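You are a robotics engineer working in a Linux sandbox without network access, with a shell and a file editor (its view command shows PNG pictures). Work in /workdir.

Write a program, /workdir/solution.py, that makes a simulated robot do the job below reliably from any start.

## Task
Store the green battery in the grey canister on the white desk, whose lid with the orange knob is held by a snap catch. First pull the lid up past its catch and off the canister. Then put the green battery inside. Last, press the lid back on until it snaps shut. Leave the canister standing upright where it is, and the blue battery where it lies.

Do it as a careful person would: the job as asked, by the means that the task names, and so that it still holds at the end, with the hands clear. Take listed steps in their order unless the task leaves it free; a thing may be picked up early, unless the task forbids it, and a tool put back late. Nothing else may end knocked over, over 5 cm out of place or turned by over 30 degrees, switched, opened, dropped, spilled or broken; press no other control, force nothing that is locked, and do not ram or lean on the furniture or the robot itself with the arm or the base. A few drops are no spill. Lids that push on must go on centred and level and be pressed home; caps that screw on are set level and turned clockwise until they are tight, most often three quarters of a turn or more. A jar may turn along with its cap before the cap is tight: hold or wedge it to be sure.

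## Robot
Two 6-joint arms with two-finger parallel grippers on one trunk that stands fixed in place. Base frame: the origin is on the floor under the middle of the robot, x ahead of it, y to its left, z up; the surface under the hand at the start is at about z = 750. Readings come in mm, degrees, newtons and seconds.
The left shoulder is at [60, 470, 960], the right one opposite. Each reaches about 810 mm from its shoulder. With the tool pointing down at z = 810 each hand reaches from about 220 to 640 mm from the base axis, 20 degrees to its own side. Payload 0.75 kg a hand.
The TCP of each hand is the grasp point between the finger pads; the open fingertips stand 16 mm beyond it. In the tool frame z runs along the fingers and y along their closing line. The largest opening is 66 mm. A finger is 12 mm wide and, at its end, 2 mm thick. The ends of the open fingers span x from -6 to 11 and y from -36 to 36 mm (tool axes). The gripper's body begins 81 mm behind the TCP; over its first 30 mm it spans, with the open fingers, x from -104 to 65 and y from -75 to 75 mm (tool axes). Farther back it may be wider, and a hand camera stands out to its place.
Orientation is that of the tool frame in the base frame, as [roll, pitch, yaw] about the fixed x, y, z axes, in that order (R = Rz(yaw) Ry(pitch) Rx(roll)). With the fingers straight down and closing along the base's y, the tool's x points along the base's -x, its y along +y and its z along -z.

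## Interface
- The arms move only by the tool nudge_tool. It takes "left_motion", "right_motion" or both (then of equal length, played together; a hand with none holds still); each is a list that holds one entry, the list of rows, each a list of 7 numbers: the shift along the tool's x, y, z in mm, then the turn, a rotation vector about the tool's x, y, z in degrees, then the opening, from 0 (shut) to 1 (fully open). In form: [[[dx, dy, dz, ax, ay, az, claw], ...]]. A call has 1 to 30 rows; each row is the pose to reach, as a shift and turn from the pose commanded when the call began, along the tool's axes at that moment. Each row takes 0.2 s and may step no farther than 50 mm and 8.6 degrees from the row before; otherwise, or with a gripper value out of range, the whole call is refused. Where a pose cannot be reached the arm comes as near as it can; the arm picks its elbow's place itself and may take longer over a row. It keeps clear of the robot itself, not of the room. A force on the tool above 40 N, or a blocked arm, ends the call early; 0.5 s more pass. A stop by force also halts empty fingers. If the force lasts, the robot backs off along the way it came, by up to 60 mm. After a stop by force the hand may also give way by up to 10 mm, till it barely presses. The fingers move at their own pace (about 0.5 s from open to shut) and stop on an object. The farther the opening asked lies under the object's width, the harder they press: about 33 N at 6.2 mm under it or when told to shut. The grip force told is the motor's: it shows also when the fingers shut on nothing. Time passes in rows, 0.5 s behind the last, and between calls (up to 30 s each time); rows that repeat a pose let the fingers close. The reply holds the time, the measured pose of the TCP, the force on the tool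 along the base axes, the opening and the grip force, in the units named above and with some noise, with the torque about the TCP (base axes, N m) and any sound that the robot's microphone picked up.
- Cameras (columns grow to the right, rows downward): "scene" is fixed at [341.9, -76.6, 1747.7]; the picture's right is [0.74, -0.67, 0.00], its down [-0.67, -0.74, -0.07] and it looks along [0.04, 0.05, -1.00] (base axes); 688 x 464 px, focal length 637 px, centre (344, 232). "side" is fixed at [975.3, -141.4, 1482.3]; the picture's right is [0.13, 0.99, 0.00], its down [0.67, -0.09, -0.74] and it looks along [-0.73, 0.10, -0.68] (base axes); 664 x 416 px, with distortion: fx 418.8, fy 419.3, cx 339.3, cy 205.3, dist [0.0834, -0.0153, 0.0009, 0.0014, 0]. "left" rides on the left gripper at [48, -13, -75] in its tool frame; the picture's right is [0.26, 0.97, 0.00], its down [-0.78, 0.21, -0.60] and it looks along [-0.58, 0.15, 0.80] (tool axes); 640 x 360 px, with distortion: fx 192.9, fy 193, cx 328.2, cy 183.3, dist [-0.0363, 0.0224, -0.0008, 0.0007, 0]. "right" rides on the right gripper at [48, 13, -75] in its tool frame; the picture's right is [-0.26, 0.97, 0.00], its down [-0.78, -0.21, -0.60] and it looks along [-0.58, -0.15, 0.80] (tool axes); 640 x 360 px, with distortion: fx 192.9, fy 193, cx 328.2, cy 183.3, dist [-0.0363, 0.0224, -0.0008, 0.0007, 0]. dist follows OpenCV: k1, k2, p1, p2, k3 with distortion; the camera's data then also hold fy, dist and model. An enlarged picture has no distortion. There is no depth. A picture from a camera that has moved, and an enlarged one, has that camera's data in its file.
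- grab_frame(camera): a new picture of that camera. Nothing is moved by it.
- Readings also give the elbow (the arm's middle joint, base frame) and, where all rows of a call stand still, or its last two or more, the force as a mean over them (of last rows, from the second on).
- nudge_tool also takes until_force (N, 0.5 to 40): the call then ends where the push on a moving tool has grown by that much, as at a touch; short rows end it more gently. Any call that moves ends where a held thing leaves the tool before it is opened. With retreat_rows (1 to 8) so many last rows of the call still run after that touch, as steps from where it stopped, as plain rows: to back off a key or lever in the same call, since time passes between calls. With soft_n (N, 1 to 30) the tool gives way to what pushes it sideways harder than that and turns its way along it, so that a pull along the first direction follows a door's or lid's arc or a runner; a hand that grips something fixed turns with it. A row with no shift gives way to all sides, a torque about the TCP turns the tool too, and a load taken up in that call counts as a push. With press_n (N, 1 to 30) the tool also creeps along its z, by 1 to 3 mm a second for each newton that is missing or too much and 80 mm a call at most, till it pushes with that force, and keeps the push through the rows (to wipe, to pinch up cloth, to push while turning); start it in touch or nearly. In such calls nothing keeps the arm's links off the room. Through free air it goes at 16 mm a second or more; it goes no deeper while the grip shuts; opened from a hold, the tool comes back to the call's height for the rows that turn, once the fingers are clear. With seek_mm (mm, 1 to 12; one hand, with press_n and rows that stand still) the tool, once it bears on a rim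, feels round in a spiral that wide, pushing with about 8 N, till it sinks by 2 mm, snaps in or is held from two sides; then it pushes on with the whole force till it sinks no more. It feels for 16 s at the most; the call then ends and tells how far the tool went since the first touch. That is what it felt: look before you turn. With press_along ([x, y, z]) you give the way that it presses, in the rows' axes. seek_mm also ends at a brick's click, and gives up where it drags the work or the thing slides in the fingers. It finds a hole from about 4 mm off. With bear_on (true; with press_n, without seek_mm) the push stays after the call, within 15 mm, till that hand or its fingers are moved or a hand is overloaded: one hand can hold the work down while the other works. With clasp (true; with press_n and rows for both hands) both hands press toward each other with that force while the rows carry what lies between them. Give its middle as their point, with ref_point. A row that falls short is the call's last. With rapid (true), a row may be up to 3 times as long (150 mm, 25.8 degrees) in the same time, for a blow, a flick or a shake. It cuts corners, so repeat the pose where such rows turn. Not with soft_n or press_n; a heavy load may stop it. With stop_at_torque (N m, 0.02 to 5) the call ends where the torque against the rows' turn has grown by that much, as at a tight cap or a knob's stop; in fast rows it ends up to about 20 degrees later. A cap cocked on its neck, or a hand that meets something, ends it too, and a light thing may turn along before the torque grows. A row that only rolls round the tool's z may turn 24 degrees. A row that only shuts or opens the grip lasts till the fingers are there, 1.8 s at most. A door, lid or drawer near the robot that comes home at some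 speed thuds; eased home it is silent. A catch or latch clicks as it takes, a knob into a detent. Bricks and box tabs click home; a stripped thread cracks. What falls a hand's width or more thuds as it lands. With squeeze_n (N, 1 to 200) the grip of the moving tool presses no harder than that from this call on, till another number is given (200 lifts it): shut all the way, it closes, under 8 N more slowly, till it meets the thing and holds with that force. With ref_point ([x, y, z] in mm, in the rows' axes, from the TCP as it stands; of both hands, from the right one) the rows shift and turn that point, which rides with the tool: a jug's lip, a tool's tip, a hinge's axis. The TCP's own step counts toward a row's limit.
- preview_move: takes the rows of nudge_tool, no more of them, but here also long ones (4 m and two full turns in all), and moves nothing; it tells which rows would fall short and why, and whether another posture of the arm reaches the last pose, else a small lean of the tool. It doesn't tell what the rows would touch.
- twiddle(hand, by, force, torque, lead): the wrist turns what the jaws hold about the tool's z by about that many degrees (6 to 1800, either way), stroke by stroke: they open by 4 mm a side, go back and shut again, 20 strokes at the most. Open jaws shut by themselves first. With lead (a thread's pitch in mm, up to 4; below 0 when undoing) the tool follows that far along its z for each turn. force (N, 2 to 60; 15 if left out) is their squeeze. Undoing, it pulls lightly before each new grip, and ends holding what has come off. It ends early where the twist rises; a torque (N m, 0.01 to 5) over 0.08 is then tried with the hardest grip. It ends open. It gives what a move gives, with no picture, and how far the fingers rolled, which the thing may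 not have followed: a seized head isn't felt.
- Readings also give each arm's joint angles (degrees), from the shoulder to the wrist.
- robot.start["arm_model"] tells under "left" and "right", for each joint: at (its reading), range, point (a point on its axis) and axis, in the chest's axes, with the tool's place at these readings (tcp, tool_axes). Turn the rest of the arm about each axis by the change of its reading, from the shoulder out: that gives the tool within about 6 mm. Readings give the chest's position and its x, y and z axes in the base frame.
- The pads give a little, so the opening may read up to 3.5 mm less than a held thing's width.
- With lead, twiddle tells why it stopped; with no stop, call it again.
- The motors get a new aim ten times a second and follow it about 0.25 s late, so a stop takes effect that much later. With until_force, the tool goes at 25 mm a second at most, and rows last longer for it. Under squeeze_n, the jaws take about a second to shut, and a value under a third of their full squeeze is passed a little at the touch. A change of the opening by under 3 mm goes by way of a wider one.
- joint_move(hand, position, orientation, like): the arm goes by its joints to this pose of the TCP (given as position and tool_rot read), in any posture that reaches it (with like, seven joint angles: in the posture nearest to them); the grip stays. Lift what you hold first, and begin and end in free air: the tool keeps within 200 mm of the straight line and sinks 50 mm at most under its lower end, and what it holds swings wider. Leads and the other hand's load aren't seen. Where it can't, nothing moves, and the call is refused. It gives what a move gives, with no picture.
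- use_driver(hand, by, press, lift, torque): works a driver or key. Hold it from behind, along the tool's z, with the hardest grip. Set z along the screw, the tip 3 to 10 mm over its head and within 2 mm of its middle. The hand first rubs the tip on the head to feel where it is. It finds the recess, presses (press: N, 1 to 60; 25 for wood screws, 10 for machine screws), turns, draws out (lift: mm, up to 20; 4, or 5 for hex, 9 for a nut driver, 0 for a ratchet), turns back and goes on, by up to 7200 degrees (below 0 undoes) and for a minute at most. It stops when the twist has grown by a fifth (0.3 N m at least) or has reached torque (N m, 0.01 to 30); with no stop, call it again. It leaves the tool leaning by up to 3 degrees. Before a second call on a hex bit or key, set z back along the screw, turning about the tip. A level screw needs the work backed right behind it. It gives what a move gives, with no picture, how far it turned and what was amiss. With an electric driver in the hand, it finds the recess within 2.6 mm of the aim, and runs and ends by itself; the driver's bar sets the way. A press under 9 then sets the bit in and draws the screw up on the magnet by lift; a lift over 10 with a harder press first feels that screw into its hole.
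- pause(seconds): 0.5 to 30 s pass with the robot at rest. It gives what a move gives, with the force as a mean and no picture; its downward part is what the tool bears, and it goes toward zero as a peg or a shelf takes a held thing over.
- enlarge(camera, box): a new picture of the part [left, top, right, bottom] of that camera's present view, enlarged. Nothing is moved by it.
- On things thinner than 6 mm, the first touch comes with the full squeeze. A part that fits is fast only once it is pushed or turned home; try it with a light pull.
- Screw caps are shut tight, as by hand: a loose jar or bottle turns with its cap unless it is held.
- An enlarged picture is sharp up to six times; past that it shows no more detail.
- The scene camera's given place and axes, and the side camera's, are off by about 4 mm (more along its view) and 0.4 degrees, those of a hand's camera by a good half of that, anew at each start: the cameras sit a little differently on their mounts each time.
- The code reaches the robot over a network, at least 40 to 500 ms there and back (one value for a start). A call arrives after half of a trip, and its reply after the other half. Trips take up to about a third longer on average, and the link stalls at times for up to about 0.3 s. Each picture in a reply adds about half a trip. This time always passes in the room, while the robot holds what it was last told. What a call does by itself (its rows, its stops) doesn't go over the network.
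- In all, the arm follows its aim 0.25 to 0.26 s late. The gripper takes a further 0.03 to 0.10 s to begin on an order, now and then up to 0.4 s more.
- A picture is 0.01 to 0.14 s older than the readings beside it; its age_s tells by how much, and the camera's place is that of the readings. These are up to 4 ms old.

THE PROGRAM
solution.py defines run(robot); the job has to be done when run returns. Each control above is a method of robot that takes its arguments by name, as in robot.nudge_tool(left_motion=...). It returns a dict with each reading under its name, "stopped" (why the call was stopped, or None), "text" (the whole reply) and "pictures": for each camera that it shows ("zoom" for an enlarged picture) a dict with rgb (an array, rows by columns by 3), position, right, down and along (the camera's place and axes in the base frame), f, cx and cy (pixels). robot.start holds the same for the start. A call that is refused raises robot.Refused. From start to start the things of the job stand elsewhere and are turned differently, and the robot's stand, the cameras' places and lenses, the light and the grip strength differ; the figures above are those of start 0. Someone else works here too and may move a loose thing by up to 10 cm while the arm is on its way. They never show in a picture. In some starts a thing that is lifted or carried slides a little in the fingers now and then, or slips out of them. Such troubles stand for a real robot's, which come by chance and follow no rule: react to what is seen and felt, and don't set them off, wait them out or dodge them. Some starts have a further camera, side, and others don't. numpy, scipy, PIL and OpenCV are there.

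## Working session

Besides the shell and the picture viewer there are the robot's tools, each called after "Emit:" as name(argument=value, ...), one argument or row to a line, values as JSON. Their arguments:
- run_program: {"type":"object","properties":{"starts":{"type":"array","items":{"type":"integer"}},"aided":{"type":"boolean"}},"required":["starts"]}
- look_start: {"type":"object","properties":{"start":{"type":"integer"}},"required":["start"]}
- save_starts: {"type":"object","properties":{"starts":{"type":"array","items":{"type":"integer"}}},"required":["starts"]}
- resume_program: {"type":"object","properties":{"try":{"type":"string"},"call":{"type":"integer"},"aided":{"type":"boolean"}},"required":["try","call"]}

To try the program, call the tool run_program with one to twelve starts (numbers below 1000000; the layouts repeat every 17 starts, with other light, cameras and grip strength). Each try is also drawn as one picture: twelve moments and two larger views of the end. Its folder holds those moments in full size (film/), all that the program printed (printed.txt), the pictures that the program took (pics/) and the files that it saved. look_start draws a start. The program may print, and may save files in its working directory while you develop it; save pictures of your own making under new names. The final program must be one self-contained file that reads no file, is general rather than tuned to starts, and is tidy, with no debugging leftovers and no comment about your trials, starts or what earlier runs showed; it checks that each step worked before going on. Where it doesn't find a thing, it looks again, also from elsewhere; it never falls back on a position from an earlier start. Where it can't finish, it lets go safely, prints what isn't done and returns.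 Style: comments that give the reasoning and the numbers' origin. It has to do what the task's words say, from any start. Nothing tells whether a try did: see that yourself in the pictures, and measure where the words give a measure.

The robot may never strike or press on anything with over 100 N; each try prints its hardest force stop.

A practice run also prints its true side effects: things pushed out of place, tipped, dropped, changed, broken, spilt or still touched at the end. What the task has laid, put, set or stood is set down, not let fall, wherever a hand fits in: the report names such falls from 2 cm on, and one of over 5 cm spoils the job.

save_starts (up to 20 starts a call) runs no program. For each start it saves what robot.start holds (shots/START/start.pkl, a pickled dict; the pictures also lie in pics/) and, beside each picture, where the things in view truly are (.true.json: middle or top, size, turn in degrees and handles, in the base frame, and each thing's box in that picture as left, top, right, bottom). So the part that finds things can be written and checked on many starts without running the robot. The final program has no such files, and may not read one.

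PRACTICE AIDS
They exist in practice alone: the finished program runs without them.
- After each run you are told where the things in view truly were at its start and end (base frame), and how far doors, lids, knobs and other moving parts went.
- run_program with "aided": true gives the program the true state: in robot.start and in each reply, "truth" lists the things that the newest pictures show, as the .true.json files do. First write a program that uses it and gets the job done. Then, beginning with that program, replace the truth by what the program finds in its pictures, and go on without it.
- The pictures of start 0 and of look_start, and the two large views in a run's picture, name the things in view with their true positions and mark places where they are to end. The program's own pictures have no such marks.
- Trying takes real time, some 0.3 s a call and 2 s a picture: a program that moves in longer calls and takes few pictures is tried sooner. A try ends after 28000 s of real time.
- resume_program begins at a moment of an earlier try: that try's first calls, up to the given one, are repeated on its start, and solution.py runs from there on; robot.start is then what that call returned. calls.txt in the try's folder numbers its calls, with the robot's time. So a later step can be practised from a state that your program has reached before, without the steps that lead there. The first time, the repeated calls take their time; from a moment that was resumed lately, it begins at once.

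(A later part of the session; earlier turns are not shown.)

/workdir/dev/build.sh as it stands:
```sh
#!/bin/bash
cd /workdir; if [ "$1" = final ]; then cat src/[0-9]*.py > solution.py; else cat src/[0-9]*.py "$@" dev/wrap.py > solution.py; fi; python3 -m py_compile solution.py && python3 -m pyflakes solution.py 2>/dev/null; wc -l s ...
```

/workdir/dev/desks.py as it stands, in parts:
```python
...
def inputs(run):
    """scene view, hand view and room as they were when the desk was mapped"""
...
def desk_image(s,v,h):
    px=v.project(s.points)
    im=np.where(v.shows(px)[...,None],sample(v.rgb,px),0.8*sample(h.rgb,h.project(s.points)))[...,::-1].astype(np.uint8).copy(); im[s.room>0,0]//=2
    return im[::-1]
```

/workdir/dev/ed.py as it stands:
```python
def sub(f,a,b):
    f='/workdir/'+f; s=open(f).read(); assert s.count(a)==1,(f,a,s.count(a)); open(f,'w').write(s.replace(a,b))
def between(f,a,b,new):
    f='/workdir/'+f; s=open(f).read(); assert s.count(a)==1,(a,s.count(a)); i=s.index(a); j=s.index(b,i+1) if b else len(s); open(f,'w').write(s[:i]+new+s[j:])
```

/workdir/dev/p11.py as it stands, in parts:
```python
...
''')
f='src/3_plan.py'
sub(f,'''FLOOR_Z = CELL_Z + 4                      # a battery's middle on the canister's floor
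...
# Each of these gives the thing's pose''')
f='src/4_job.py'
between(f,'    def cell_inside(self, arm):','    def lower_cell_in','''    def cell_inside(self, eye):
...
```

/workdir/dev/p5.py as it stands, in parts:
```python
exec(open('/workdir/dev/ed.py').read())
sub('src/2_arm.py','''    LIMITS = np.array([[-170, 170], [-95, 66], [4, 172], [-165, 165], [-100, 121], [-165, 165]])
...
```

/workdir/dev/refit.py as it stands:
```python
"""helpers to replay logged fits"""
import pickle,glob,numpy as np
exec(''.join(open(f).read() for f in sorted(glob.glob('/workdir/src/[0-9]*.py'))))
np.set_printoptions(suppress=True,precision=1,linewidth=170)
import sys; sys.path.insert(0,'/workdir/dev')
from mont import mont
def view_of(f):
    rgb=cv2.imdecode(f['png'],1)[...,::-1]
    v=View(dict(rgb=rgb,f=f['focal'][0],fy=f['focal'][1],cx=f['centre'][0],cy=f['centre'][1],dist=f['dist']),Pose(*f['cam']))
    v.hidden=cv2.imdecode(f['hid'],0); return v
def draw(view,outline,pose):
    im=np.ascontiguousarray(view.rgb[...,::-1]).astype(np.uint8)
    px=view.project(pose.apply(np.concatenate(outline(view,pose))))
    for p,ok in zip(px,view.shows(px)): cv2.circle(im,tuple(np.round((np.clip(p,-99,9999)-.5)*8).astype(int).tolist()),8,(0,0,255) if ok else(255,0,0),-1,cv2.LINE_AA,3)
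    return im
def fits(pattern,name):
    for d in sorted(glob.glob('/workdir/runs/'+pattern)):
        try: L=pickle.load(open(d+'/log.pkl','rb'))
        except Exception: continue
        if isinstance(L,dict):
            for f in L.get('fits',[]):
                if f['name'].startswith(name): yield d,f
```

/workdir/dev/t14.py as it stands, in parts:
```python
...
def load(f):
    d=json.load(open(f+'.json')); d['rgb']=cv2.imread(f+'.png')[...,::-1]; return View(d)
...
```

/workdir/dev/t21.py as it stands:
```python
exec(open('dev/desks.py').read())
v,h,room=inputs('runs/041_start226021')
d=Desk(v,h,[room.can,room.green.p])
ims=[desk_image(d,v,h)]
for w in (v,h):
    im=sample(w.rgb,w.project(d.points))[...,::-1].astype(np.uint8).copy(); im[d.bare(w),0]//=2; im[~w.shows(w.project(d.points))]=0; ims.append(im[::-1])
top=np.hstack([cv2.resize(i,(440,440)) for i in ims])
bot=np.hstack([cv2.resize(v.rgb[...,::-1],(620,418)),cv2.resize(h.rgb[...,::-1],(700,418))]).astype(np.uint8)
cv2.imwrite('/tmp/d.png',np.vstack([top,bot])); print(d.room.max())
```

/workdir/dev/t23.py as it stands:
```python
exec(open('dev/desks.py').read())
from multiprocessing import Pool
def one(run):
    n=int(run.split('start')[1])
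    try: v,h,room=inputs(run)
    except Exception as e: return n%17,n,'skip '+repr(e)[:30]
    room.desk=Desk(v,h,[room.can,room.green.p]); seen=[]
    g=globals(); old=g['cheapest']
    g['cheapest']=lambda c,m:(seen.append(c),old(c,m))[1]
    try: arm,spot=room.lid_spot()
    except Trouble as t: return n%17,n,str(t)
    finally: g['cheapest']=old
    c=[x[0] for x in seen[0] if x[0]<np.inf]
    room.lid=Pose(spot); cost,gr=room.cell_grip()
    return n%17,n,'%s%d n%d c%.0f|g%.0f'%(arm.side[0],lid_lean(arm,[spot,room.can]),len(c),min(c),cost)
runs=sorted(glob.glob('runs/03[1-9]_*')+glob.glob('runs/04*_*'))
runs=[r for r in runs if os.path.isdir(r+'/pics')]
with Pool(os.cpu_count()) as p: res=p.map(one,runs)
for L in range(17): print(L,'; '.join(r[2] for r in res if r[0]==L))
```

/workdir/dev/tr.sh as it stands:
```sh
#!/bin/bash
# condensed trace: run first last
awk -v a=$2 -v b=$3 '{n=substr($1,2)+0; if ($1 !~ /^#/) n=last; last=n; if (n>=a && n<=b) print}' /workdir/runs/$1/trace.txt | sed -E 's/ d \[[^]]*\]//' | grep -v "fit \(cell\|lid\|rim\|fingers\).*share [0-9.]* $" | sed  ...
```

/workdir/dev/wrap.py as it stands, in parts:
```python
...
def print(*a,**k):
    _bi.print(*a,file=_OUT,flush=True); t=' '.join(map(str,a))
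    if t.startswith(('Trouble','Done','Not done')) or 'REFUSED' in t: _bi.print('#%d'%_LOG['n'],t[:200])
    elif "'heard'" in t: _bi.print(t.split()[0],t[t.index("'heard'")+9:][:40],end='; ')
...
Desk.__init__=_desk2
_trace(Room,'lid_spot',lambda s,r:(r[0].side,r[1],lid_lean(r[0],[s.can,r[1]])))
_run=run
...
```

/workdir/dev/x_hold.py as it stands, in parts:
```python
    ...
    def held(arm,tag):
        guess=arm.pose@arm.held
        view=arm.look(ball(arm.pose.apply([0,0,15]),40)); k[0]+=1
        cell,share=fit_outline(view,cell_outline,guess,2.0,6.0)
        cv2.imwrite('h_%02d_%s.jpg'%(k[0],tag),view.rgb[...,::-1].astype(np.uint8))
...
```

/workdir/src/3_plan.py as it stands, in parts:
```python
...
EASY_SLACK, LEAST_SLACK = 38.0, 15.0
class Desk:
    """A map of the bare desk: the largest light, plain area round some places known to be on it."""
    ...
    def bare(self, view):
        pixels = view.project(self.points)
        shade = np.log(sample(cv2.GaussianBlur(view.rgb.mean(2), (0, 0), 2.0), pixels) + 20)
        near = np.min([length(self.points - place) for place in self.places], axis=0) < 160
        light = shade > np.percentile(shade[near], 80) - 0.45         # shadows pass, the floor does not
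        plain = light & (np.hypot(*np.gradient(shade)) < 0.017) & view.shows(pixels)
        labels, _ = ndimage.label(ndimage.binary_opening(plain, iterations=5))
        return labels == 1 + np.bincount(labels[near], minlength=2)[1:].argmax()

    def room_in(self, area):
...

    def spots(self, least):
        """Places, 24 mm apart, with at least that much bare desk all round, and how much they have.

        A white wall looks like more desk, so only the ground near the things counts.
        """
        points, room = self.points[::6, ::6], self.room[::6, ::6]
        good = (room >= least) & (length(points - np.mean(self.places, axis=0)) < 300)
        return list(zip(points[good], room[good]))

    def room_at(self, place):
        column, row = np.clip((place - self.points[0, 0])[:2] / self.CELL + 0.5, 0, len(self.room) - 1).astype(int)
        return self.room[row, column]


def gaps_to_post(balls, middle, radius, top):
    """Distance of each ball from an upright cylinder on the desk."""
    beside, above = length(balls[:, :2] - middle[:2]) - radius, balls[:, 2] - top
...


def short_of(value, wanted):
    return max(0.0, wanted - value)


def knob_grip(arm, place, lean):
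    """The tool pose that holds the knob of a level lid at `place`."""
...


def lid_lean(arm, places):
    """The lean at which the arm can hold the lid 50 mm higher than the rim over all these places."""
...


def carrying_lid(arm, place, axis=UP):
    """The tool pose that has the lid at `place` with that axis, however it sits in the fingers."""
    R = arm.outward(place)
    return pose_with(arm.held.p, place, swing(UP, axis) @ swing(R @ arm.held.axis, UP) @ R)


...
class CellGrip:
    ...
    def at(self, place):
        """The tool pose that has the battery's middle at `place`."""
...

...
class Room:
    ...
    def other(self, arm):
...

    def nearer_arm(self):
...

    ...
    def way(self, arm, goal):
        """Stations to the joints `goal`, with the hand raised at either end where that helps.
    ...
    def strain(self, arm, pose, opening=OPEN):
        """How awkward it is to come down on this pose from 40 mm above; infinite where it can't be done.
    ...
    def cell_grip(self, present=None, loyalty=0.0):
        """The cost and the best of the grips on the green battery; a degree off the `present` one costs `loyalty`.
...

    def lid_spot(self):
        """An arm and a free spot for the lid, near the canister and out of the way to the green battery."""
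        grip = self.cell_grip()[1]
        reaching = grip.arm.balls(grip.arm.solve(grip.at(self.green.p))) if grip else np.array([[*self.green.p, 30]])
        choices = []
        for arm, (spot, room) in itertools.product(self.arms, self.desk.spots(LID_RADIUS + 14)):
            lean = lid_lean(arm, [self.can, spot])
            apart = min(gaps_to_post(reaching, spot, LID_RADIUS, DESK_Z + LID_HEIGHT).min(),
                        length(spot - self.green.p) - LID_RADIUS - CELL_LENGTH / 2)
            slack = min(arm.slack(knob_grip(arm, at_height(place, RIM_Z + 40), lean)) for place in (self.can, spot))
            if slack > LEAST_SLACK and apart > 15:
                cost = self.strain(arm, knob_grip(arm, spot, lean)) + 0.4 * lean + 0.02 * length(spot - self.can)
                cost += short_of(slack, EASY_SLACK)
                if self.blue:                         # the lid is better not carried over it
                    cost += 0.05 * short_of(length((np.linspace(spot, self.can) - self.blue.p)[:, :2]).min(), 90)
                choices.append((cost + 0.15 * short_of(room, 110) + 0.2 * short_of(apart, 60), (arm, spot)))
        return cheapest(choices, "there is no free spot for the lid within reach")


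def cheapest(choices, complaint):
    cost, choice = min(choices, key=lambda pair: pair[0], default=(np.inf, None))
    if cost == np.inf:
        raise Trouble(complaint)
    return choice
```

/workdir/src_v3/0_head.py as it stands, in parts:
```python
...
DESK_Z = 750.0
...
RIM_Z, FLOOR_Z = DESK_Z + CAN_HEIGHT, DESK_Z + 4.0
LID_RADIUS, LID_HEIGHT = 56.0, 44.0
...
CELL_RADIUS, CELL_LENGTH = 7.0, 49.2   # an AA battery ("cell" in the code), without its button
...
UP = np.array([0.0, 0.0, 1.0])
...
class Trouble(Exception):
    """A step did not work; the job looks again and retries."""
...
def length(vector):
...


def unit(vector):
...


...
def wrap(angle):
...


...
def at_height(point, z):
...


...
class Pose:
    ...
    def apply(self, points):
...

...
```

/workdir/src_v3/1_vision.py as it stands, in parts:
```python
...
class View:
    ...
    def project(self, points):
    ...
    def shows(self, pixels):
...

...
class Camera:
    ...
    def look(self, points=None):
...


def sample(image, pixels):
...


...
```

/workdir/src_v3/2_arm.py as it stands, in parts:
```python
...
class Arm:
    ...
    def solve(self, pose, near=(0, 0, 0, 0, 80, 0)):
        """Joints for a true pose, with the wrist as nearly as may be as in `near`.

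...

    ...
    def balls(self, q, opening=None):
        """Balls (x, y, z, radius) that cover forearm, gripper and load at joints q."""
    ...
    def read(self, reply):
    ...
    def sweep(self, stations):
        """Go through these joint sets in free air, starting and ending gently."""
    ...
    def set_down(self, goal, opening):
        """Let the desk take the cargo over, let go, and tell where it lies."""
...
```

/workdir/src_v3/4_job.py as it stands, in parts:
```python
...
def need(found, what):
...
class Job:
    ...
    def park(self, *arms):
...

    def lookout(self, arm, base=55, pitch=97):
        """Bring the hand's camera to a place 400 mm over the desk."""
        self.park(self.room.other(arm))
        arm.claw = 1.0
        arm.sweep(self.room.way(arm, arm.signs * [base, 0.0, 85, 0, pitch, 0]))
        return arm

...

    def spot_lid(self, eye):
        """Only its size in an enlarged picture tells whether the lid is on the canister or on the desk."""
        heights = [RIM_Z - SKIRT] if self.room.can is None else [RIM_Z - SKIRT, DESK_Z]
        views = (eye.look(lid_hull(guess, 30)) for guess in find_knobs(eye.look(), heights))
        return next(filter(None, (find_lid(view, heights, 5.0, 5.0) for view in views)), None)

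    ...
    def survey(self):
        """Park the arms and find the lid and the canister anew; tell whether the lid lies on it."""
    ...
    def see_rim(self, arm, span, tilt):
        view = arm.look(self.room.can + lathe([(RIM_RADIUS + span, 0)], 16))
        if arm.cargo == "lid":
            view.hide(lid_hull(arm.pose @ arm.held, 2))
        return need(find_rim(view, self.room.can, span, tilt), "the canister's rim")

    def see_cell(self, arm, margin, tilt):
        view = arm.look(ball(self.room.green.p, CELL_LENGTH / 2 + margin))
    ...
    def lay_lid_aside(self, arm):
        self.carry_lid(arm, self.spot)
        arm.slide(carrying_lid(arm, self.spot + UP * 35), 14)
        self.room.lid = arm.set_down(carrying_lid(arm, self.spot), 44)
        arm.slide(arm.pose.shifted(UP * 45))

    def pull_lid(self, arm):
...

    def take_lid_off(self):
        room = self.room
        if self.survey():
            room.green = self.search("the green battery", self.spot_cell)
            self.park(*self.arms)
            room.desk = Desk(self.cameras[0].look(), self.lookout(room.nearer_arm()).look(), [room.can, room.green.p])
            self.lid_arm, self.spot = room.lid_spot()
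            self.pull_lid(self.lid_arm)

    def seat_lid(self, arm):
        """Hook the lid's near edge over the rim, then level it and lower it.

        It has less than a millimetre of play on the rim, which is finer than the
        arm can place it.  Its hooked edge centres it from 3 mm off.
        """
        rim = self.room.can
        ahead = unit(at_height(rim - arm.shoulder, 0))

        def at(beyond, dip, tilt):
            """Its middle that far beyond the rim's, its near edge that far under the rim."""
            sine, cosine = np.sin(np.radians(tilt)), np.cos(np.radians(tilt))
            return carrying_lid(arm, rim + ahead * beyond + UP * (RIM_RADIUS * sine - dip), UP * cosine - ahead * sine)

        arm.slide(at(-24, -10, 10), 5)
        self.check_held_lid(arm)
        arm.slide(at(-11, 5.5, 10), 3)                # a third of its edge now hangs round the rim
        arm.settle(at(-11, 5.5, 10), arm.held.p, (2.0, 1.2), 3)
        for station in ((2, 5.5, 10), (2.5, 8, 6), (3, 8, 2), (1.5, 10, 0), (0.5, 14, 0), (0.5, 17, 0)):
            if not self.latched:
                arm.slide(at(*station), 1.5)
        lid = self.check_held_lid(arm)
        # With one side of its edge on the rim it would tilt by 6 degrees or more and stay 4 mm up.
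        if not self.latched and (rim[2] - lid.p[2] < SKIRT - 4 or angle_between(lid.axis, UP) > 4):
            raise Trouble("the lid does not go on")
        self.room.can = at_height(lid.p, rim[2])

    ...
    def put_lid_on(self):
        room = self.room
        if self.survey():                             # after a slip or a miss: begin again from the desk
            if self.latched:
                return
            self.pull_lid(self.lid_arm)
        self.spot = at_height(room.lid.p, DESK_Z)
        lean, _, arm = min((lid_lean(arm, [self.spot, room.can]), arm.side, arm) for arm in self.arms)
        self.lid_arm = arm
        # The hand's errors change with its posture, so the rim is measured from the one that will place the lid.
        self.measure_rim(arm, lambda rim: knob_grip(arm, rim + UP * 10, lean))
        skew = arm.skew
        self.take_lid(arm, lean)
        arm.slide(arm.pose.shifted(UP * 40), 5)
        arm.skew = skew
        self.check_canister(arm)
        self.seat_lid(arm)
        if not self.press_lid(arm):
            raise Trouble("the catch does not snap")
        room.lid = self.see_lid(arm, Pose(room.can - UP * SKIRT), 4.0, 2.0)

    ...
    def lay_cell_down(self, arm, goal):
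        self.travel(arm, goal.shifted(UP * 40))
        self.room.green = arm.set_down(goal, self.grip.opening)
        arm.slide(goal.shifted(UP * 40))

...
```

```bash
cd /workdir && grep -n "lookout\|lid_spot\|nearer_arm\|\.search(" src/*.py dev/wrap.py && python - <<'E'
exec(open('dev/ed.py').read())
between('src/4_job.py','    def lookout(self','    def spot_lid(','''    def lookouts(self):
        """Take the hands' cameras from place to place, 400 mm over the desk: near and far, inward and ahead."""
        first = self.arms[0] if self.room.can is None else self.room.nearer_arm()
        for arm in (first, self.room.other(first)):
            self.park(self.room.other(arm))
            arm.claw = 1.0
            for base, pitch in ((55, 97), (55, 65), (15, 65), (15, 97)):
                arm.sweep(self.room.way(arm, arm.signs * [base, 0.0, 85, 0, pitch, 0]))
                yield arm

    def search(self, what, finder, eyes=None):
        """Try one camera after another; unless told otherwise, the fixed ones and then the hands'."""
        for eye in eyes or itertools.chain(self.cameras, self.lookouts()):
            found = finder(eye)
            if found:
                return found
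        raise Trouble(f"no camera shows {what}")

''')
between('src/4_job.py','    def take_lid_off(self','    def seat_lid(','''    def take_lid_off(self):
        def free_spot(arm):
            room.desk = Desk(scene, arm.look(), [room.can, room.green.p])
            return room.lid_spot()

        room = self.room
        if self.survey():
            room.green = self.search("the green battery", self.spot_cell)
            self.park(*self.arms)
            scene = self.cameras[0].look()
            self.lid_arm, self.spot = self.search("a free spot for the lid within reach", free_spot, self.lookouts())
            self.pull_lid(self.lid_arm)

''')
between('src/3_plan.py','    def lid_spot(self','def cheapest(','''    def lid_spot(self):
        """An arm and a free spot for the lid, if any: near the canister and out of the way to the green battery."""
        grip = self.cell_grip()[1]
        reaching = grip.arm.balls(grip.arm.solve(grip.at(self.green.p))) if grip else np.array([[*self.green.p, 30]])
        best = np.inf, None
        for arm, (spot, room) in itertools.product(self.arms, self.desk.spots(LID_RADIUS + 14)):
            lean = lid_lean(arm, [self.can, spot])
            slack = min(arm.slack(knob_grip(arm, at_height(place, RIM_Z + 40), lean)) for place in (self.can, spot))
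            apart = min(gaps_to_post(reaching, spot, LID_RADIUS, DESK_Z + LID_HEIGHT).min(),
                        length(spot - self.green.p) - LID_RADIUS - CELL_LENGTH / 2)
            if slack > LEAST_SLACK and apart > 15:
                cost = self.strain(arm, knob_grip(arm, spot, lean)) + 0.4 * lean + 0.02 * length(spot - self.can)
                cost += short_of(slack, EASY_SLACK) + 0.15 * short_of(room, 110) + 0.2 * short_of(apart, 60)
                if self.blue:                         # the lid is better not carried over it
                    cost += 0.05 * short_of(length((np.linspace(spot, self.can) - self.blue.p)[:, :2]).min(), 90)
                best = min(best, (cost, (arm, spot)), key=lambda choice: choice[0])
        return best[1]


''')
sub('dev/wrap.py',"lambda s,r:(r[0].side,r[1],lid_lean(r[0],[s.can,r[1]])))","lambda s,r:(r[0].side,r[1],lid_lean(r[0],[s.can,r[1]])) if r else (None,))")
E
dev/build.sh; awk 'length>120' src/*.py; python -c "print([n for n in range(300000,300200) if n%17==6])"
```

```text
src/3_plan.py:138:    def nearer_arm(self):
src/3_plan.py:257:    def lid_spot(self):
src/4_job.py:46:    def lookout(self, arm, base=55, pitch=97):
src/4_job.py:55:        lookouts = (self.lookout(arm, *view) for arm in self.arms for view in ((55, 97), (55, 65), (15, 65), (15, 97)))
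src/4_job.py:56:        for eye in itertools.chain(self.cameras, lookouts):
src/4_job.py:90:        lid = self.search("the lid", self.spot_lid).p
src/4_job.py:93:        room.can = at_height(lid if covered else self.search("the canister", self.spot_rim).p, RIM_Z)
src/4_job.py:189:            room.green = self.search("the green battery", self.spot_cell)
src/4_job.py:191:            room.desk = Desk(self.cameras[0].look(), self.lookout(room.nearer_arm()).look(), [room.can, room.green.p])
src/4_job.py:192:            self.lid_arm, self.spot = room.lid_spot()
src/4_job.py:339:        arm = self.room.nearer_arm()
src/4_job.py:367:            room.green = loose or self.search("the green battery", self.spot_cell)
dev/wrap.py:80:_trace(Room,'lid_spot',lambda s,r:(r[0].side,r[1],lid_lean(r[0],[s.can,r[1]])))
1576 solution.py
[300005, 300022, 300039, 300056, 300073, 300090, 300107, 300124, 300141, 300158, 300175, 300192]
```

Emit:
run_program(
  starts=[226021,300005,300022,300039,300056,300073,300090,300107,300124,300141,300158,300175],
  aided=true,
)

```text
start 226021: the program ran to its end; ended at 267 s after 193 calls; force stops 0; side effects: none; picture: runs/042_start226021/film.png
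truly, at the start (base frame, mm): canister middle [469.0, 57.0, 817.0], turned -174.0 degrees; aa battery middle [582.0, 136.0, 757.0], turned 134.0 degrees; lid middle [469.0, 57.0, 893.0], turned -174.0 degrees; aa battery middle [337.0, -166.0, 757.0], turned -45.0 degrees
truly, at the end (base frame, mm): canister middle [468.0, 60.0, 817.0], turned -175.0 degrees; aa battery middle [466.0, 67.0, 761.0], turned 136.0 degrees; aa battery middle [337.0, -166.0, 757.0], turned -45.0 degrees
truly, parts that move: esc key slides from 0 (shut) to 2 (open) mm: -0 at the start, -0 to -0 on the way, -0 at the end; tab key slides from 0 (shut) to 2 (open) mm: -0 at the start, -0 to -0 on the way, -0 at the end; caps key slides from 0 (shut) to 2 (open) mm: -0 at the start, -0 to -0 on the way, -0 at the end; one key slides from 0 (shut) to 2 (open) mm: -0 at the start, -0 to -0 on the way, -0 at the end
#22 'pop'}; #93 Trouble: the left arm does not reach [599. -57. 844.].
#107 Trouble: the left arm does not reach [599. -57. 844.].
#121 Trouble: the left arm does not reach [599. -57. 844.].
#135 Trouble: the left arm does not reach [599. -57. 844.].
#149 Trouble: the left arm does not reach [599. -57. 844.].
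#163 Trouble: the left arm does not reach [599. -57. 844.].
#177 Trouble: the left arm does not reach [599. -57. 844.].
#191 Trouble: the left arm does not reach [599. -57. 844.].
#193 Not done: the lid is not snapped back on.

start 300005: the program ran to its end; ended at 211 s after 132 calls; force stops 0; side effects: none; picture: runs/042_start300005/film.png
truly, at the start (base frame, mm): canister middle [469.0, 57.0, 817.0], turned -174.0 degrees; aa battery middle [582.0, 136.0, 757.0], turned 133.0 degrees; lid middle [469.0, 57.0, 893.0], turned -174.0 degrees; aa battery middle [337.0, -166.0, 757.0], turned -45.0 degrees
truly, at the end (base frame, mm): canister middle [474.0, 53.0, 817.0], turned -174.0 degrees; aa battery middle [469.0, 57.0, 761.0], turned 133.0 degrees; aa battery middle [337.0, -166.0, 757.0], turned -45.0 degrees; lid middle [474.0, 53.0, 893.0], turned -174.0 degrees
#22 'pop'}; #123 'snap'}; #125 'pop'}; #126 'snap'}; #132 Done: the green battery is in the canister and the lid has snapped shut.

start 300022: the program ran to its end; ended at 165 s after 129 calls; force stops 0; side effects: none; picture: runs/042_start300022/film.png
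truly, at the start (base frame, mm): canister middle [469.0, 57.0, 817.0], turned -174.0 degrees; aa battery middle [582.0, 136.0, 757.0], turned 133.0 degrees; lid middle [469.0, 57.0, 893.0], turned -174.0 degrees; aa battery middle [337.0, -166.0, 757.0], turned -45.0 degrees
truly, at the end (base frame, mm): canister middle [474.0, 57.0, 817.0], turned -175.0 degrees; aa battery middle [464.0, 60.0, 761.0], turned 134.0 degrees; aa battery middle [337.0, -166.0, 757.0], turned -45.0 degrees; lid middle [474.0, 57.0, 893.0], turned -171.0 degrees
#21 'pop'}; #120 'snap'}; #129 Done: the green battery is in the canister and the lid has snapped shut.

start 300039: the program ran to its end; ended at 220 s after 128 calls; force stops 0; side effects: none; picture: runs/042_start300039/film.png
truly, at the start (base frame, mm): canister middle [469.0, 57.0, 817.0], turned -174.0 degrees; aa battery middle [582.0, 136.0, 757.0], turned 134.0 degrees; lid middle [469.0, 57.0, 893.0], turned -174.0 degrees; aa battery middle [337.0, -166.0, 757.0], turned -45.0 degrees
truly, at the end (base frame, mm): canister middle [470.0, 56.0, 817.0], turned -174.0 degrees; aa battery middle [473.0, 51.0, 761.0], turned 134.0 degrees; aa battery middle [337.0, -166.0, 757.0], turned -45.0 degrees; lid middle [470.0, 56.0, 893.0], turned -174.0 degrees
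#21 'pop'}; #122 'snap'}; #128 Done: the green battery is in the canister and the lid has snapped shut.

start 300056: the program ran to its end; ended at 185 s after 128 calls; force stops 0; side effects: none; picture: runs/042_start300056/film.png
truly, at the start (base frame, mm): canister middle [469.0, 57.0, 817.0], turned -174.0 degrees; aa battery middle [582.0, 136.0, 757.0], turned 133.0 degrees; lid middle [469.0, 57.0, 893.0], turned -174.0 degrees; aa battery middle [337.0, -166.0, 757.0], turned -45.0 degrees
truly, at the end (base frame, mm): canister middle [470.0, 57.0, 817.0], turned -174.0 degrees; aa battery middle [466.0, 61.0, 761.0], turned 134.0 degrees; aa battery middle [337.0, -166.0, 757.0], turned -45.0 degrees; lid middle [470.0, 57.0, 893.0], turned -174.0 degrees
#22 'pop'}; #119 'snap'}; #128 Done: the green battery is in the canister and the lid has snapped shut.

start 300073: the program ran to its end; ended at 182 s after 126 calls; force stops 0; side effects: none; picture: runs/042_start300073/film.png
truly, at the start (base frame, mm): canister middle [469.0, 57.0, 817.0], turned -174.0 degrees; aa battery middle [582.0, 136.0, 757.0], turned 134.0 degrees; lid middle [469.0, 57.0, 893.0], turned -174.0 degrees; aa battery middle [337.0, -166.0, 757.0], turned -45.0 degrees
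truly, at the end (base frame, mm): canister middle [471.0, 58.0, 817.0], turned -173.0 degrees; aa battery middle [468.0, 59.0, 761.0], turned 134.0 degrees; aa battery middle [337.0, -166.0, 757.0], turned -45.0 degrees; lid middle [471.0, 58.0, 893.0], turned -174.0 degrees
#21 'pop'}; #117 'snap'}; #126 Done: the green battery is in the canister and the lid has snapped shut.

start 300090: the program ran to its end; ended at 168 s after 131 calls; force stops 0; side effects: none; picture: runs/042_start300090/film.png
truly, at the start (base frame, mm): canister middle [469.0, 57.0, 817.0], turned -174.0 degrees; aa battery middle [582.0, 136.0, 757.0], turned 133.0 degrees; lid middle [469.0, 57.0, 893.0], turned -174.0 degrees; aa battery middle [337.0, -166.0, 757.0], turned -45.0 degrees
truly, at the end (base frame, mm): canister middle [470.0, 57.0, 817.0], turned -174.0 degrees; aa battery middle [469.0, 52.0, 761.0], turned 133.0 degrees; aa battery middle [337.0, -166.0, 757.0], turned -45.0 degrees; lid middle [470.0, 57.0, 893.0], turned -173.0 degrees
#21 'pop'}; #127 'snap'}; #131 Done: the green battery is in the canister and the lid has snapped shut.

start 300107: the program ran to its end; ended at 245 s after 184 calls; force stops 0; side effects: none; picture: runs/042_start300107/film.png
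truly, at the start (base frame, mm): canister middle [469.0, 57.0, 817.0], turned -174.0 degrees; aa battery middle [582.0, 136.0, 757.0], turned 133.0 degrees; lid middle [469.0, 57.0, 893.0], turned -174.0 degrees; aa battery middle [337.0, -166.0, 757.0], turned -45.0 degrees
truly, at the end (base frame, mm): canister middle [465.0, 55.0, 817.0], turned -173.0 degrees; aa battery middle [461.0, 59.0, 761.0], turned 130.0 degrees; aa battery middle [337.0, -166.0, 757.0], turned -45.0 degrees
#22 'pop'}; #98 Trouble: the left arm does not reach [600. -53. 844.].
#110 Trouble: the left arm does not reach [600. -53. 844.].
#122 Trouble: the left arm does not reach [600. -53. 844.].
#134 Trouble: the left arm does not reach [600. -53. 844.].
#146 Trouble: the left arm does not reach [600. -53. 844.].
#158 Trouble: the left arm does not reach [600. -53. 844.].
#170 Trouble: the left arm does not reach [600. -53. 844.].
#182 Trouble: the left arm does not reach [600. -53. 844.].
#184 Not done: the lid is not snapped back on.

start 300124: the program ran to its end; ended at 165 s after 125 calls; force stops 0; side effects: none; picture: runs/042_start300124/film.png
truly, at the start (base frame, mm): canister middle [469.0, 57.0, 817.0], turned -174.0 degrees; aa battery middle [582.0, 136.0, 757.0], turned 134.0 degrees; lid middle [469.0, 57.0, 893.0], turned -174.0 degrees; aa battery middle [337.0, -166.0, 757.0], turned -45.0 degrees
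truly, at the end (base frame, mm): canister middle [473.0, 57.0, 817.0], turned -173.0 degrees; aa battery middle [471.0, 57.0, 761.0], turned 135.0 degrees; aa battery middle [337.0, -166.0, 757.0], turned -45.0 degrees; lid middle [473.0, 57.0, 893.0], turned -173.0 degrees
#21 'pop'}; #116 'snap'}; #125 Done: the green battery is in the canister and the lid has snapped shut.

start 300141: the program ran to its end; ended at 177 s after 127 calls; force stops 0; side effects: none; picture: runs/042_start300141/film.png
truly, at the start (base frame, mm): canister middle [469.0, 57.0, 817.0], turned -174.0 degrees; aa battery middle [582.0, 136.0, 757.0], turned 134.0 degrees; lid middle [469.0, 57.0, 893.0], turned -174.0 degrees; aa battery middle [337.0, -166.0, 757.0], turned -45.0 degrees
truly, at the end (base frame, mm): canister middle [471.0, 56.0, 817.0], turned -175.0 degrees; aa battery middle [469.0, 57.0, 761.0], turned 133.0 degrees; aa battery middle [337.0, -166.0, 757.0], turned -45.0 degrees; lid middle [471.0, 56.0, 893.0], turned -175.0 degrees
#21 'pop'}; #118 'snap'}; #127 Done: the green battery is in the canister and the lid has snapped shut.

start 300158: the program ran to its end; ended at 174 s after 129 calls; force stops 0; side effects: none; picture: runs/042_start300158/film.png
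truly, at the start (base frame, mm): canister middle [469.0, 57.0, 817.0], turned -174.0 degrees; aa battery middle [582.0, 136.0, 757.0], turned 134.0 degrees; lid middle [469.0, 57.0, 893.0], turned -174.0 degrees; aa battery middle [337.0, -166.0, 757.0], turned -45.0 degrees
truly, at the end (base frame, mm): canister middle [471.0, 59.0, 817.0], turned -173.0 degrees; aa battery middle [466.0, 61.0, 761.0], turned 134.0 degrees; aa battery middle [337.0, -166.0, 757.0], turned -45.0 degrees; lid middle [471.0, 59.0, 893.0], turned -173.0 degrees
#22 'pop'}; #120 'snap'}; #129 Done: the green battery is in the canister and the lid has snapped shut.

start 300175: the program ran to its end; ended at 283 s after 267 calls; force stops 0; side effects: canister/cap is still touched; canister/cap does not stay where it was left; picture: runs/042_start300175/film.png
truly, at the start (base frame, mm): canister middle [469.0, 57.0, 817.0], turned -174.0 degrees; aa battery middle [582.0, 136.0, 757.0], turned 134.0 degrees; lid middle [469.0, 57.0, 893.0], turned -174.0 degrees; aa battery middle [337.0, -166.0, 757.0], turned -45.0 degrees
truly, at the end (base frame, mm): canister middle [467.0, 58.0, 817.0], turned -175.0 degrees; aa battery middle [582.0, 136.0, 757.0], turned 134.0 degrees; lid middle [440.0, 386.0, 746.0], turned -141.0 degrees; aa battery middle [337.0, -166.0, 757.0], turned -45.0 degrees
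#22 'pop'}; #49 Trouble: the left hand feels no desk at [437. 380. 795.].
#70 Trouble: the left hand feels no desk at [437. 380. 795.].
#91 Trouble: the left hand feels no desk at [437. 380. 795.].
#113 Trouble: the left hand feels no desk at [437. 380. 795.].
#137 Trouble: the left hand feels no desk at [437. 380. 795.].
#159 Trouble: the left hand feels no desk at [437. 380. 795.].
#181 Trouble: the left hand feels no desk at [437. 380. 795.].
#202 Trouble: the left hand feels no desk at [437. 380. 795.].
#223 Trouble: the left hand feels no desk at [437. 380. 795.].
#244 Trouble: the left hand feels no desk at [437. 380. 795.].
#267 Trouble: the left hand feels no desk at [437. 380. 795.].
#267 Not done: the lid is not off the canister; the green battery is not in the canister; the lid is not snapped back on.
```

```bash
cd /workdir && sed -i "s#inputs('runs/041_start226021')#inputs('runs/'+sys.argv[1])#" dev/t21.py && python dev/t21.py 042_start300175 && grep -h "lid_spot" runs/042*/trace.txt; dev/tr.sh 042_start300175 20 52
```

```text
171.7672844286711
#10 t15 << lid_spot right [609.4 -80.  750. ] 42
#10 t18 << lid_spot left [318.2 -39.2 750. ] 18
#10 t15 << lid_spot left [317.2 -32.  750. ] 16
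#10 t18 << lid_spot left [316.9 -26.3 750. ] 14
#10 t15 << lid_spot left [320. -37. 750.] 18
#10 t15 << lid_spot left [323.2 -31.  750. ] 16
#10 t14 << lid_spot left [652.3 299.8 750. ] 26
#10 t15 << lid_spot right [607.2 -79.1 750. ] 42
#10 t14 << lid_spot left [321.7 -32.4 750. ] 16
#10 t16 << lid_spot left [345.4 -55.4 750. ] 22
#10 t15 << lid_spot left [325.5 -24.6 750. ] 16
#10 t14 << lid_spot left [436.9 379.9 750. ] 14
#21 settle False rounds 4 [ 1.5 -1.   3.9] -> [-1.9 -0.1  0.1] [ 0.4  0.3 -0.4] q [-47.  38.  61.   1.  65.  -0.]
#22 nudge_tool {'heard': 'pop'}
#22 grip left (0,) -> 19.7
#23 t29  can [468, 57, 817] t0 y-175 | aa  [582, 136, 757] t0 y134 
#26 t33  can [467, 58, 817] t0 y-175 | aa  [582, 136, 757] t0 y134 
#28 t35  can [467, 58, 817] t0 y-175 | aa  [582, 136, 757] t0 y134 
#29 t35 >> lay_lid_aside left
#31 t36  can [467, 58, 817] t0 y-175 | aa  [582, 136, 757] t0 y134 
#33 t43  can [467, 58, 817] t0 y-175 | aa  [582, 136, 757] t0 y134 
#35 settle True rounds 0 [0.3 0.3 0.8] -> [0.3 0.3 0.8] [ 0.2  0.4 -0.1] q [-14.  16. 124.   4.  23.  -4.]
Trouble: the left hand feels no desk at [437. 380. 795.].
#49 t58 >> free_hands
#50 t60 >> lay_lid_aside left
#52 t63  can [467, 58, 817] t0 y-175 | aa  [582, 136, 757] t0 y134 
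```

View /tmp/d.png

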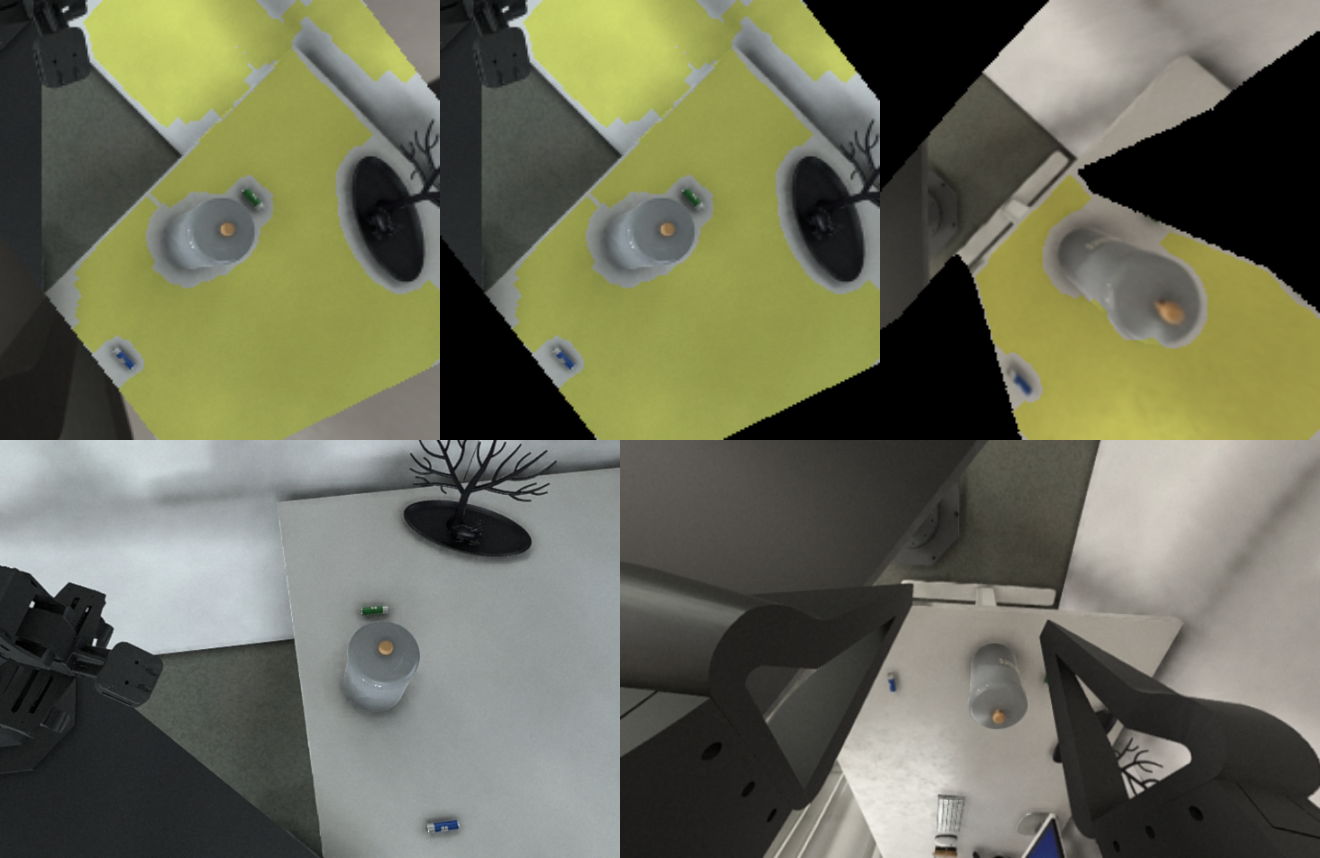

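```bash
cd /workdir && cat > dev/t24.py <<'E'
exec(open('dev/desks.py').read())
from multiprocessing import Pool
def one(run):
    try: v,h,room=inputs(run)
    except Exception as e: return None
    v.rgb=v.rgb.astype(np.uint8); h.rgb=h.rgb.astype(np.uint8)
    return run,v,h,room.can,room.green,room.blue
runs=[r for r in sorted(glob.glob('runs/0[234]*_*')) if os.path.isdir(r+'/pics')]
runs=list({r.split('start')[1]:r for r in runs}.values())
with Pool(2) as p: res=[r for r in p.map(one,runs) if r]
pickle.dump(res,open('dev/deskviews.pkl','wb')); print(len(runs),len(res))
E
python dev/t24.py; python - <<'E'
exec(open('/workdir/dev/ed.py').read())
sub('src/3_plan.py','''        return labels == 1 + np.bincount(labels[near], minlength=2)[1:].argmax()
''','''        return self.within_edges(labels == 1 + np.bincount(labels[near], minlength=2)[1:].argmax(), view)

    def within_edges(self, area, view):
        """Cut the area off along its long straight borders: against a white wall the desk's edge may fade out."""
        contours = cv2.findContours(area.astype(np.uint8), cv2.RETR_LIST, cv2.CHAIN_APPROX_NONE)[0]
        for contour in contours:
            columns, rows = cv2.approxPolyDP(contour, 2.0, True)[:, 0].T
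            corners = self.points[rows, columns]
            for a, b in zip(corners, np.roll(corners, -1, axis=0)):
                outward = unit(np.cross(UP, b - a))
                seen = view.shows(view.project((a + b) / 2 + outward * 16))   # or the border is only the view's
                if length(b - a) > 150 and seen and all((place - a) @ outward < 0 for place in self.places):
                    area = area & ((self.points - a) @ outward < 2 * self.CELL)
        return area
''')
E
cat > dev/t25.py <<'E'
exec(open('dev/desks.py').read())
res=pickle.load(open('dev/deskviews.pkl','rb'))
new=Desk.within_edges; ims=[]
for run,v,h,can,green,blue in sorted(res,key=lambda r:int(r[0].split('start')[1])%17):
    v.rgb=v.rgb.astype(np.float32); h.rgb=h.rgb.astype(np.float32)
    Desk.within_edges=lambda s,a,v:a; d0=Desk(v,h,[can,green.p]); Desk.within_edges=new; d1=Desk(v,h,[can,green.p])
    lost=len(d0.spots(50))-len(d1.spots(50))
    if lost>2:
        im=desk_image(d1,v,h)[::-1].copy(); im[(d0.room>0)&(d1.room==0),1]//=2; im=im[::-1].copy()
        n=int(run.split('start')[1]); cv2.putText(im,'%d %d -%d'%(n%17,n,lost),(2,12),0,.42,(0,0,255),1); ims.append(im)
    v.rgb=h.rgb=None
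print(len(ims))
while len(ims)%7: ims.append(ims[0]*0)
cv2.imwrite('/tmp/d.png',np.vstack([np.hstack(ims[i:i+7]) for i in range(0,len(ims),7)]))
E
python dev/t25.py
```

```text
144 142
1
```

View /tmp/d.png

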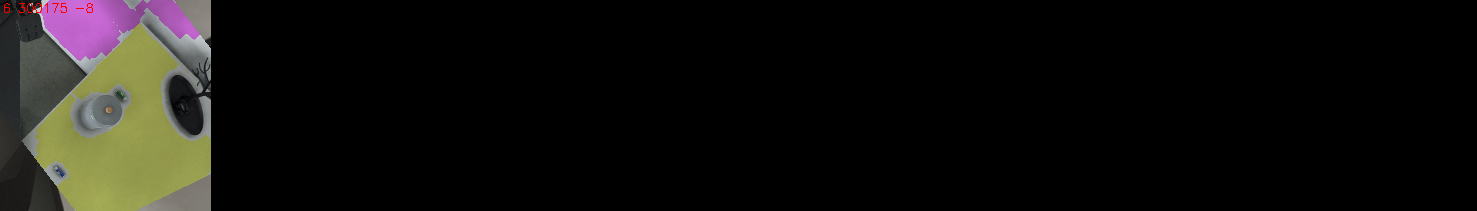

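```bash
cd /workdir && cat > dev/t26.py <<'E'
exec(open('dev/desks.py').read())
import warnings; warnings.simplefilter('ignore')
res=pickle.load(open('dev/deskviews.pkl','rb'))
xs=np.arange(100,1000,3.6); ims=[]
for L in range(17):
    rs=[r for r in res if int(r[0].split('start')[1])%17==L]
    y0=rs[0][3][1]+30; ys=y0+np.arange(450,-450,-3.6); X,Y=np.meshgrid(xs,ys); P=np.stack([X,Y,0*X+750],-1)
    st=[];spots=[]
    for run,v,h,can,green,blue in rs:
        v.rgb=v.rgb.astype(np.float32); h.rgb=h.rgb.astype(np.float32)
        px=v.project(P); st.append(np.where(v.shows(px)[...,None],sample(v.rgb,px),np.nan))
        spots+=Desk(v,h,[can,green.p]).spots(50); v.rgb=h.rgb=None
    im=np.nan_to_num(np.nanmedian(st,0))[...,::-1].astype(np.uint8).copy()
    for s,r in spots: cv2.circle(im,(int((s[0]-100)/3.6),int((y0+450-s[1])/3.6)),0,(0,0,255) if r>=70 else (255,0,0),-1)
    cv2.putText(im,'%d (%d)'%(L,len(rs)),(2,12),0,.42,(0,255,255),1); ims.append(im)
ims.append(ims[0]*0)
cv2.imwrite('/tmp/d.png',np.vstack([np.hstack(ims[i:i+6]) for i in range(0,len(ims),6)]))
E
python dev/t26.py
```

```text
(no output)
```

View /tmp/d.png

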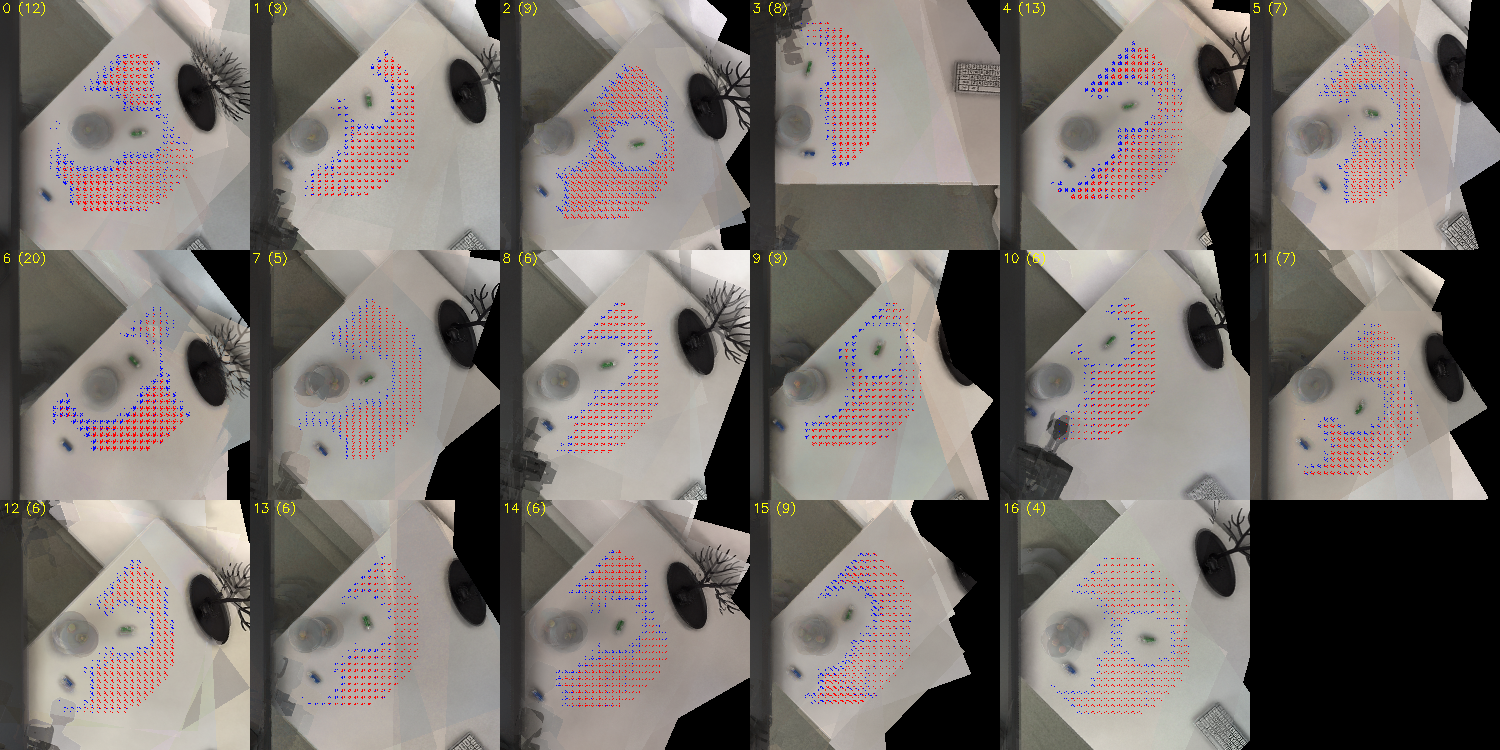

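```bash
cd /workdir && python - <<'E'
exec(open('/workdir/dev/ed.py').read())
sub('src/3_plan.py','''        A white wall looks like more desk, so only the ground near the things counts.
''','''        The map is surest near the things, so only the ground there counts.
''')
sub('src/3_plan.py','''        return self.room[row, column]
''','''        return self.room[row, column]

    def rule_out(self, place):
        self.room = np.minimum(self.room, self.room_in(length((self.points - place)[..., :2]) > LID_RADIUS))
''')
sub('src/3_plan.py','''def carrying_lid(''','''def lid_slack(arm, places):
    """The reach that the arm has to spare at that lean, with the lid as high as it is carried."""
    lean = lid_lean(arm, places)
    return min(arm.slack(knob_grip(arm, at_height(place, RIM_Z + 40), lean)) for place in places)


def carrying_lid(''')
sub('src/3_plan.py','''    def lid_spot(self):
''','''    def lid_spot(self, arms):
''')
sub('src/3_plan.py','''itertools.product(self.arms, self.desk.spots(LID_RADIUS + 14)):
            lean = lid_lean(arm, [self.can, spot])
            slack = min(arm.slack(knob_grip(arm, at_height(place, RIM_Z + 40), lean)) for place in (self.can, spot))
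''','''itertools.product(arms, self.desk.spots(LID_RADIUS + 14)):
            lean, slack = lid_lean(arm, [self.can, spot]), lid_slack(arm, [self.can, spot])
''')
sub('src/4_job.py','return room.lid_spot()','return room.lid_spot(self.arms)')
sub('src/4_job.py','''        lean, _, arm = min((lid_lean(arm, [self.spot, room.can]), arm.side, arm) for arm in self.arms)
        self.lid_arm = arm
''','''        places = [self.spot, room.can]
        arm = self.lid_arm = min(self.arms, key=lambda arm: (lid_lean(arm, places), -lid_slack(arm, places)))
        lean = lid_lean(arm, places)
''')
sub('src/4_job.py','''    def lookouts(self):''','''    def set_down(self, arm, goal, opening):
        """A place that does not take the load is struck off the map."""
        try:
            return arm.set_down(goal, opening)
        finally:
            if arm.cargo:
                self.room.desk.rule_out(goal.apply(arm.held.p))

    def lookouts(self):''')
sub('src/4_job.py','self.room.lid = arm.set_down(carrying_lid(arm, self.spot), 44)','self.room.lid = self.set_down(arm, carrying_lid(arm, self.spot), 44)')
sub('src/4_job.py','self.room.green = arm.set_down(goal, self.grip.opening)','self.room.green = self.set_down(arm, goal, self.grip.opening)')
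sub('src/4_job.py','''            if arm.cargo == "lid":
                self.lay_lid_aside(arm)
''','''            if arm.cargo == "lid":
                if not self.room.desk.room_at(self.spot):
                    _, self.spot = need(self.room.lid_spot([arm]), "another free spot for the lid")
                self.lay_lid_aside(arm)
''')
E
sed -i 's/room.lid_spot()/room.lid_spot(room.arms)/' dev/rooms.py dev/t1[78].py dev/t23.py
cat > dev/x_nocut.py <<'E'
Desk.within_edges=lambda s,a,v:a
E
dev/build.sh dev/x_nocut.py; awk 'length>120' src/*.py
```

```text
1609 solution.py
```

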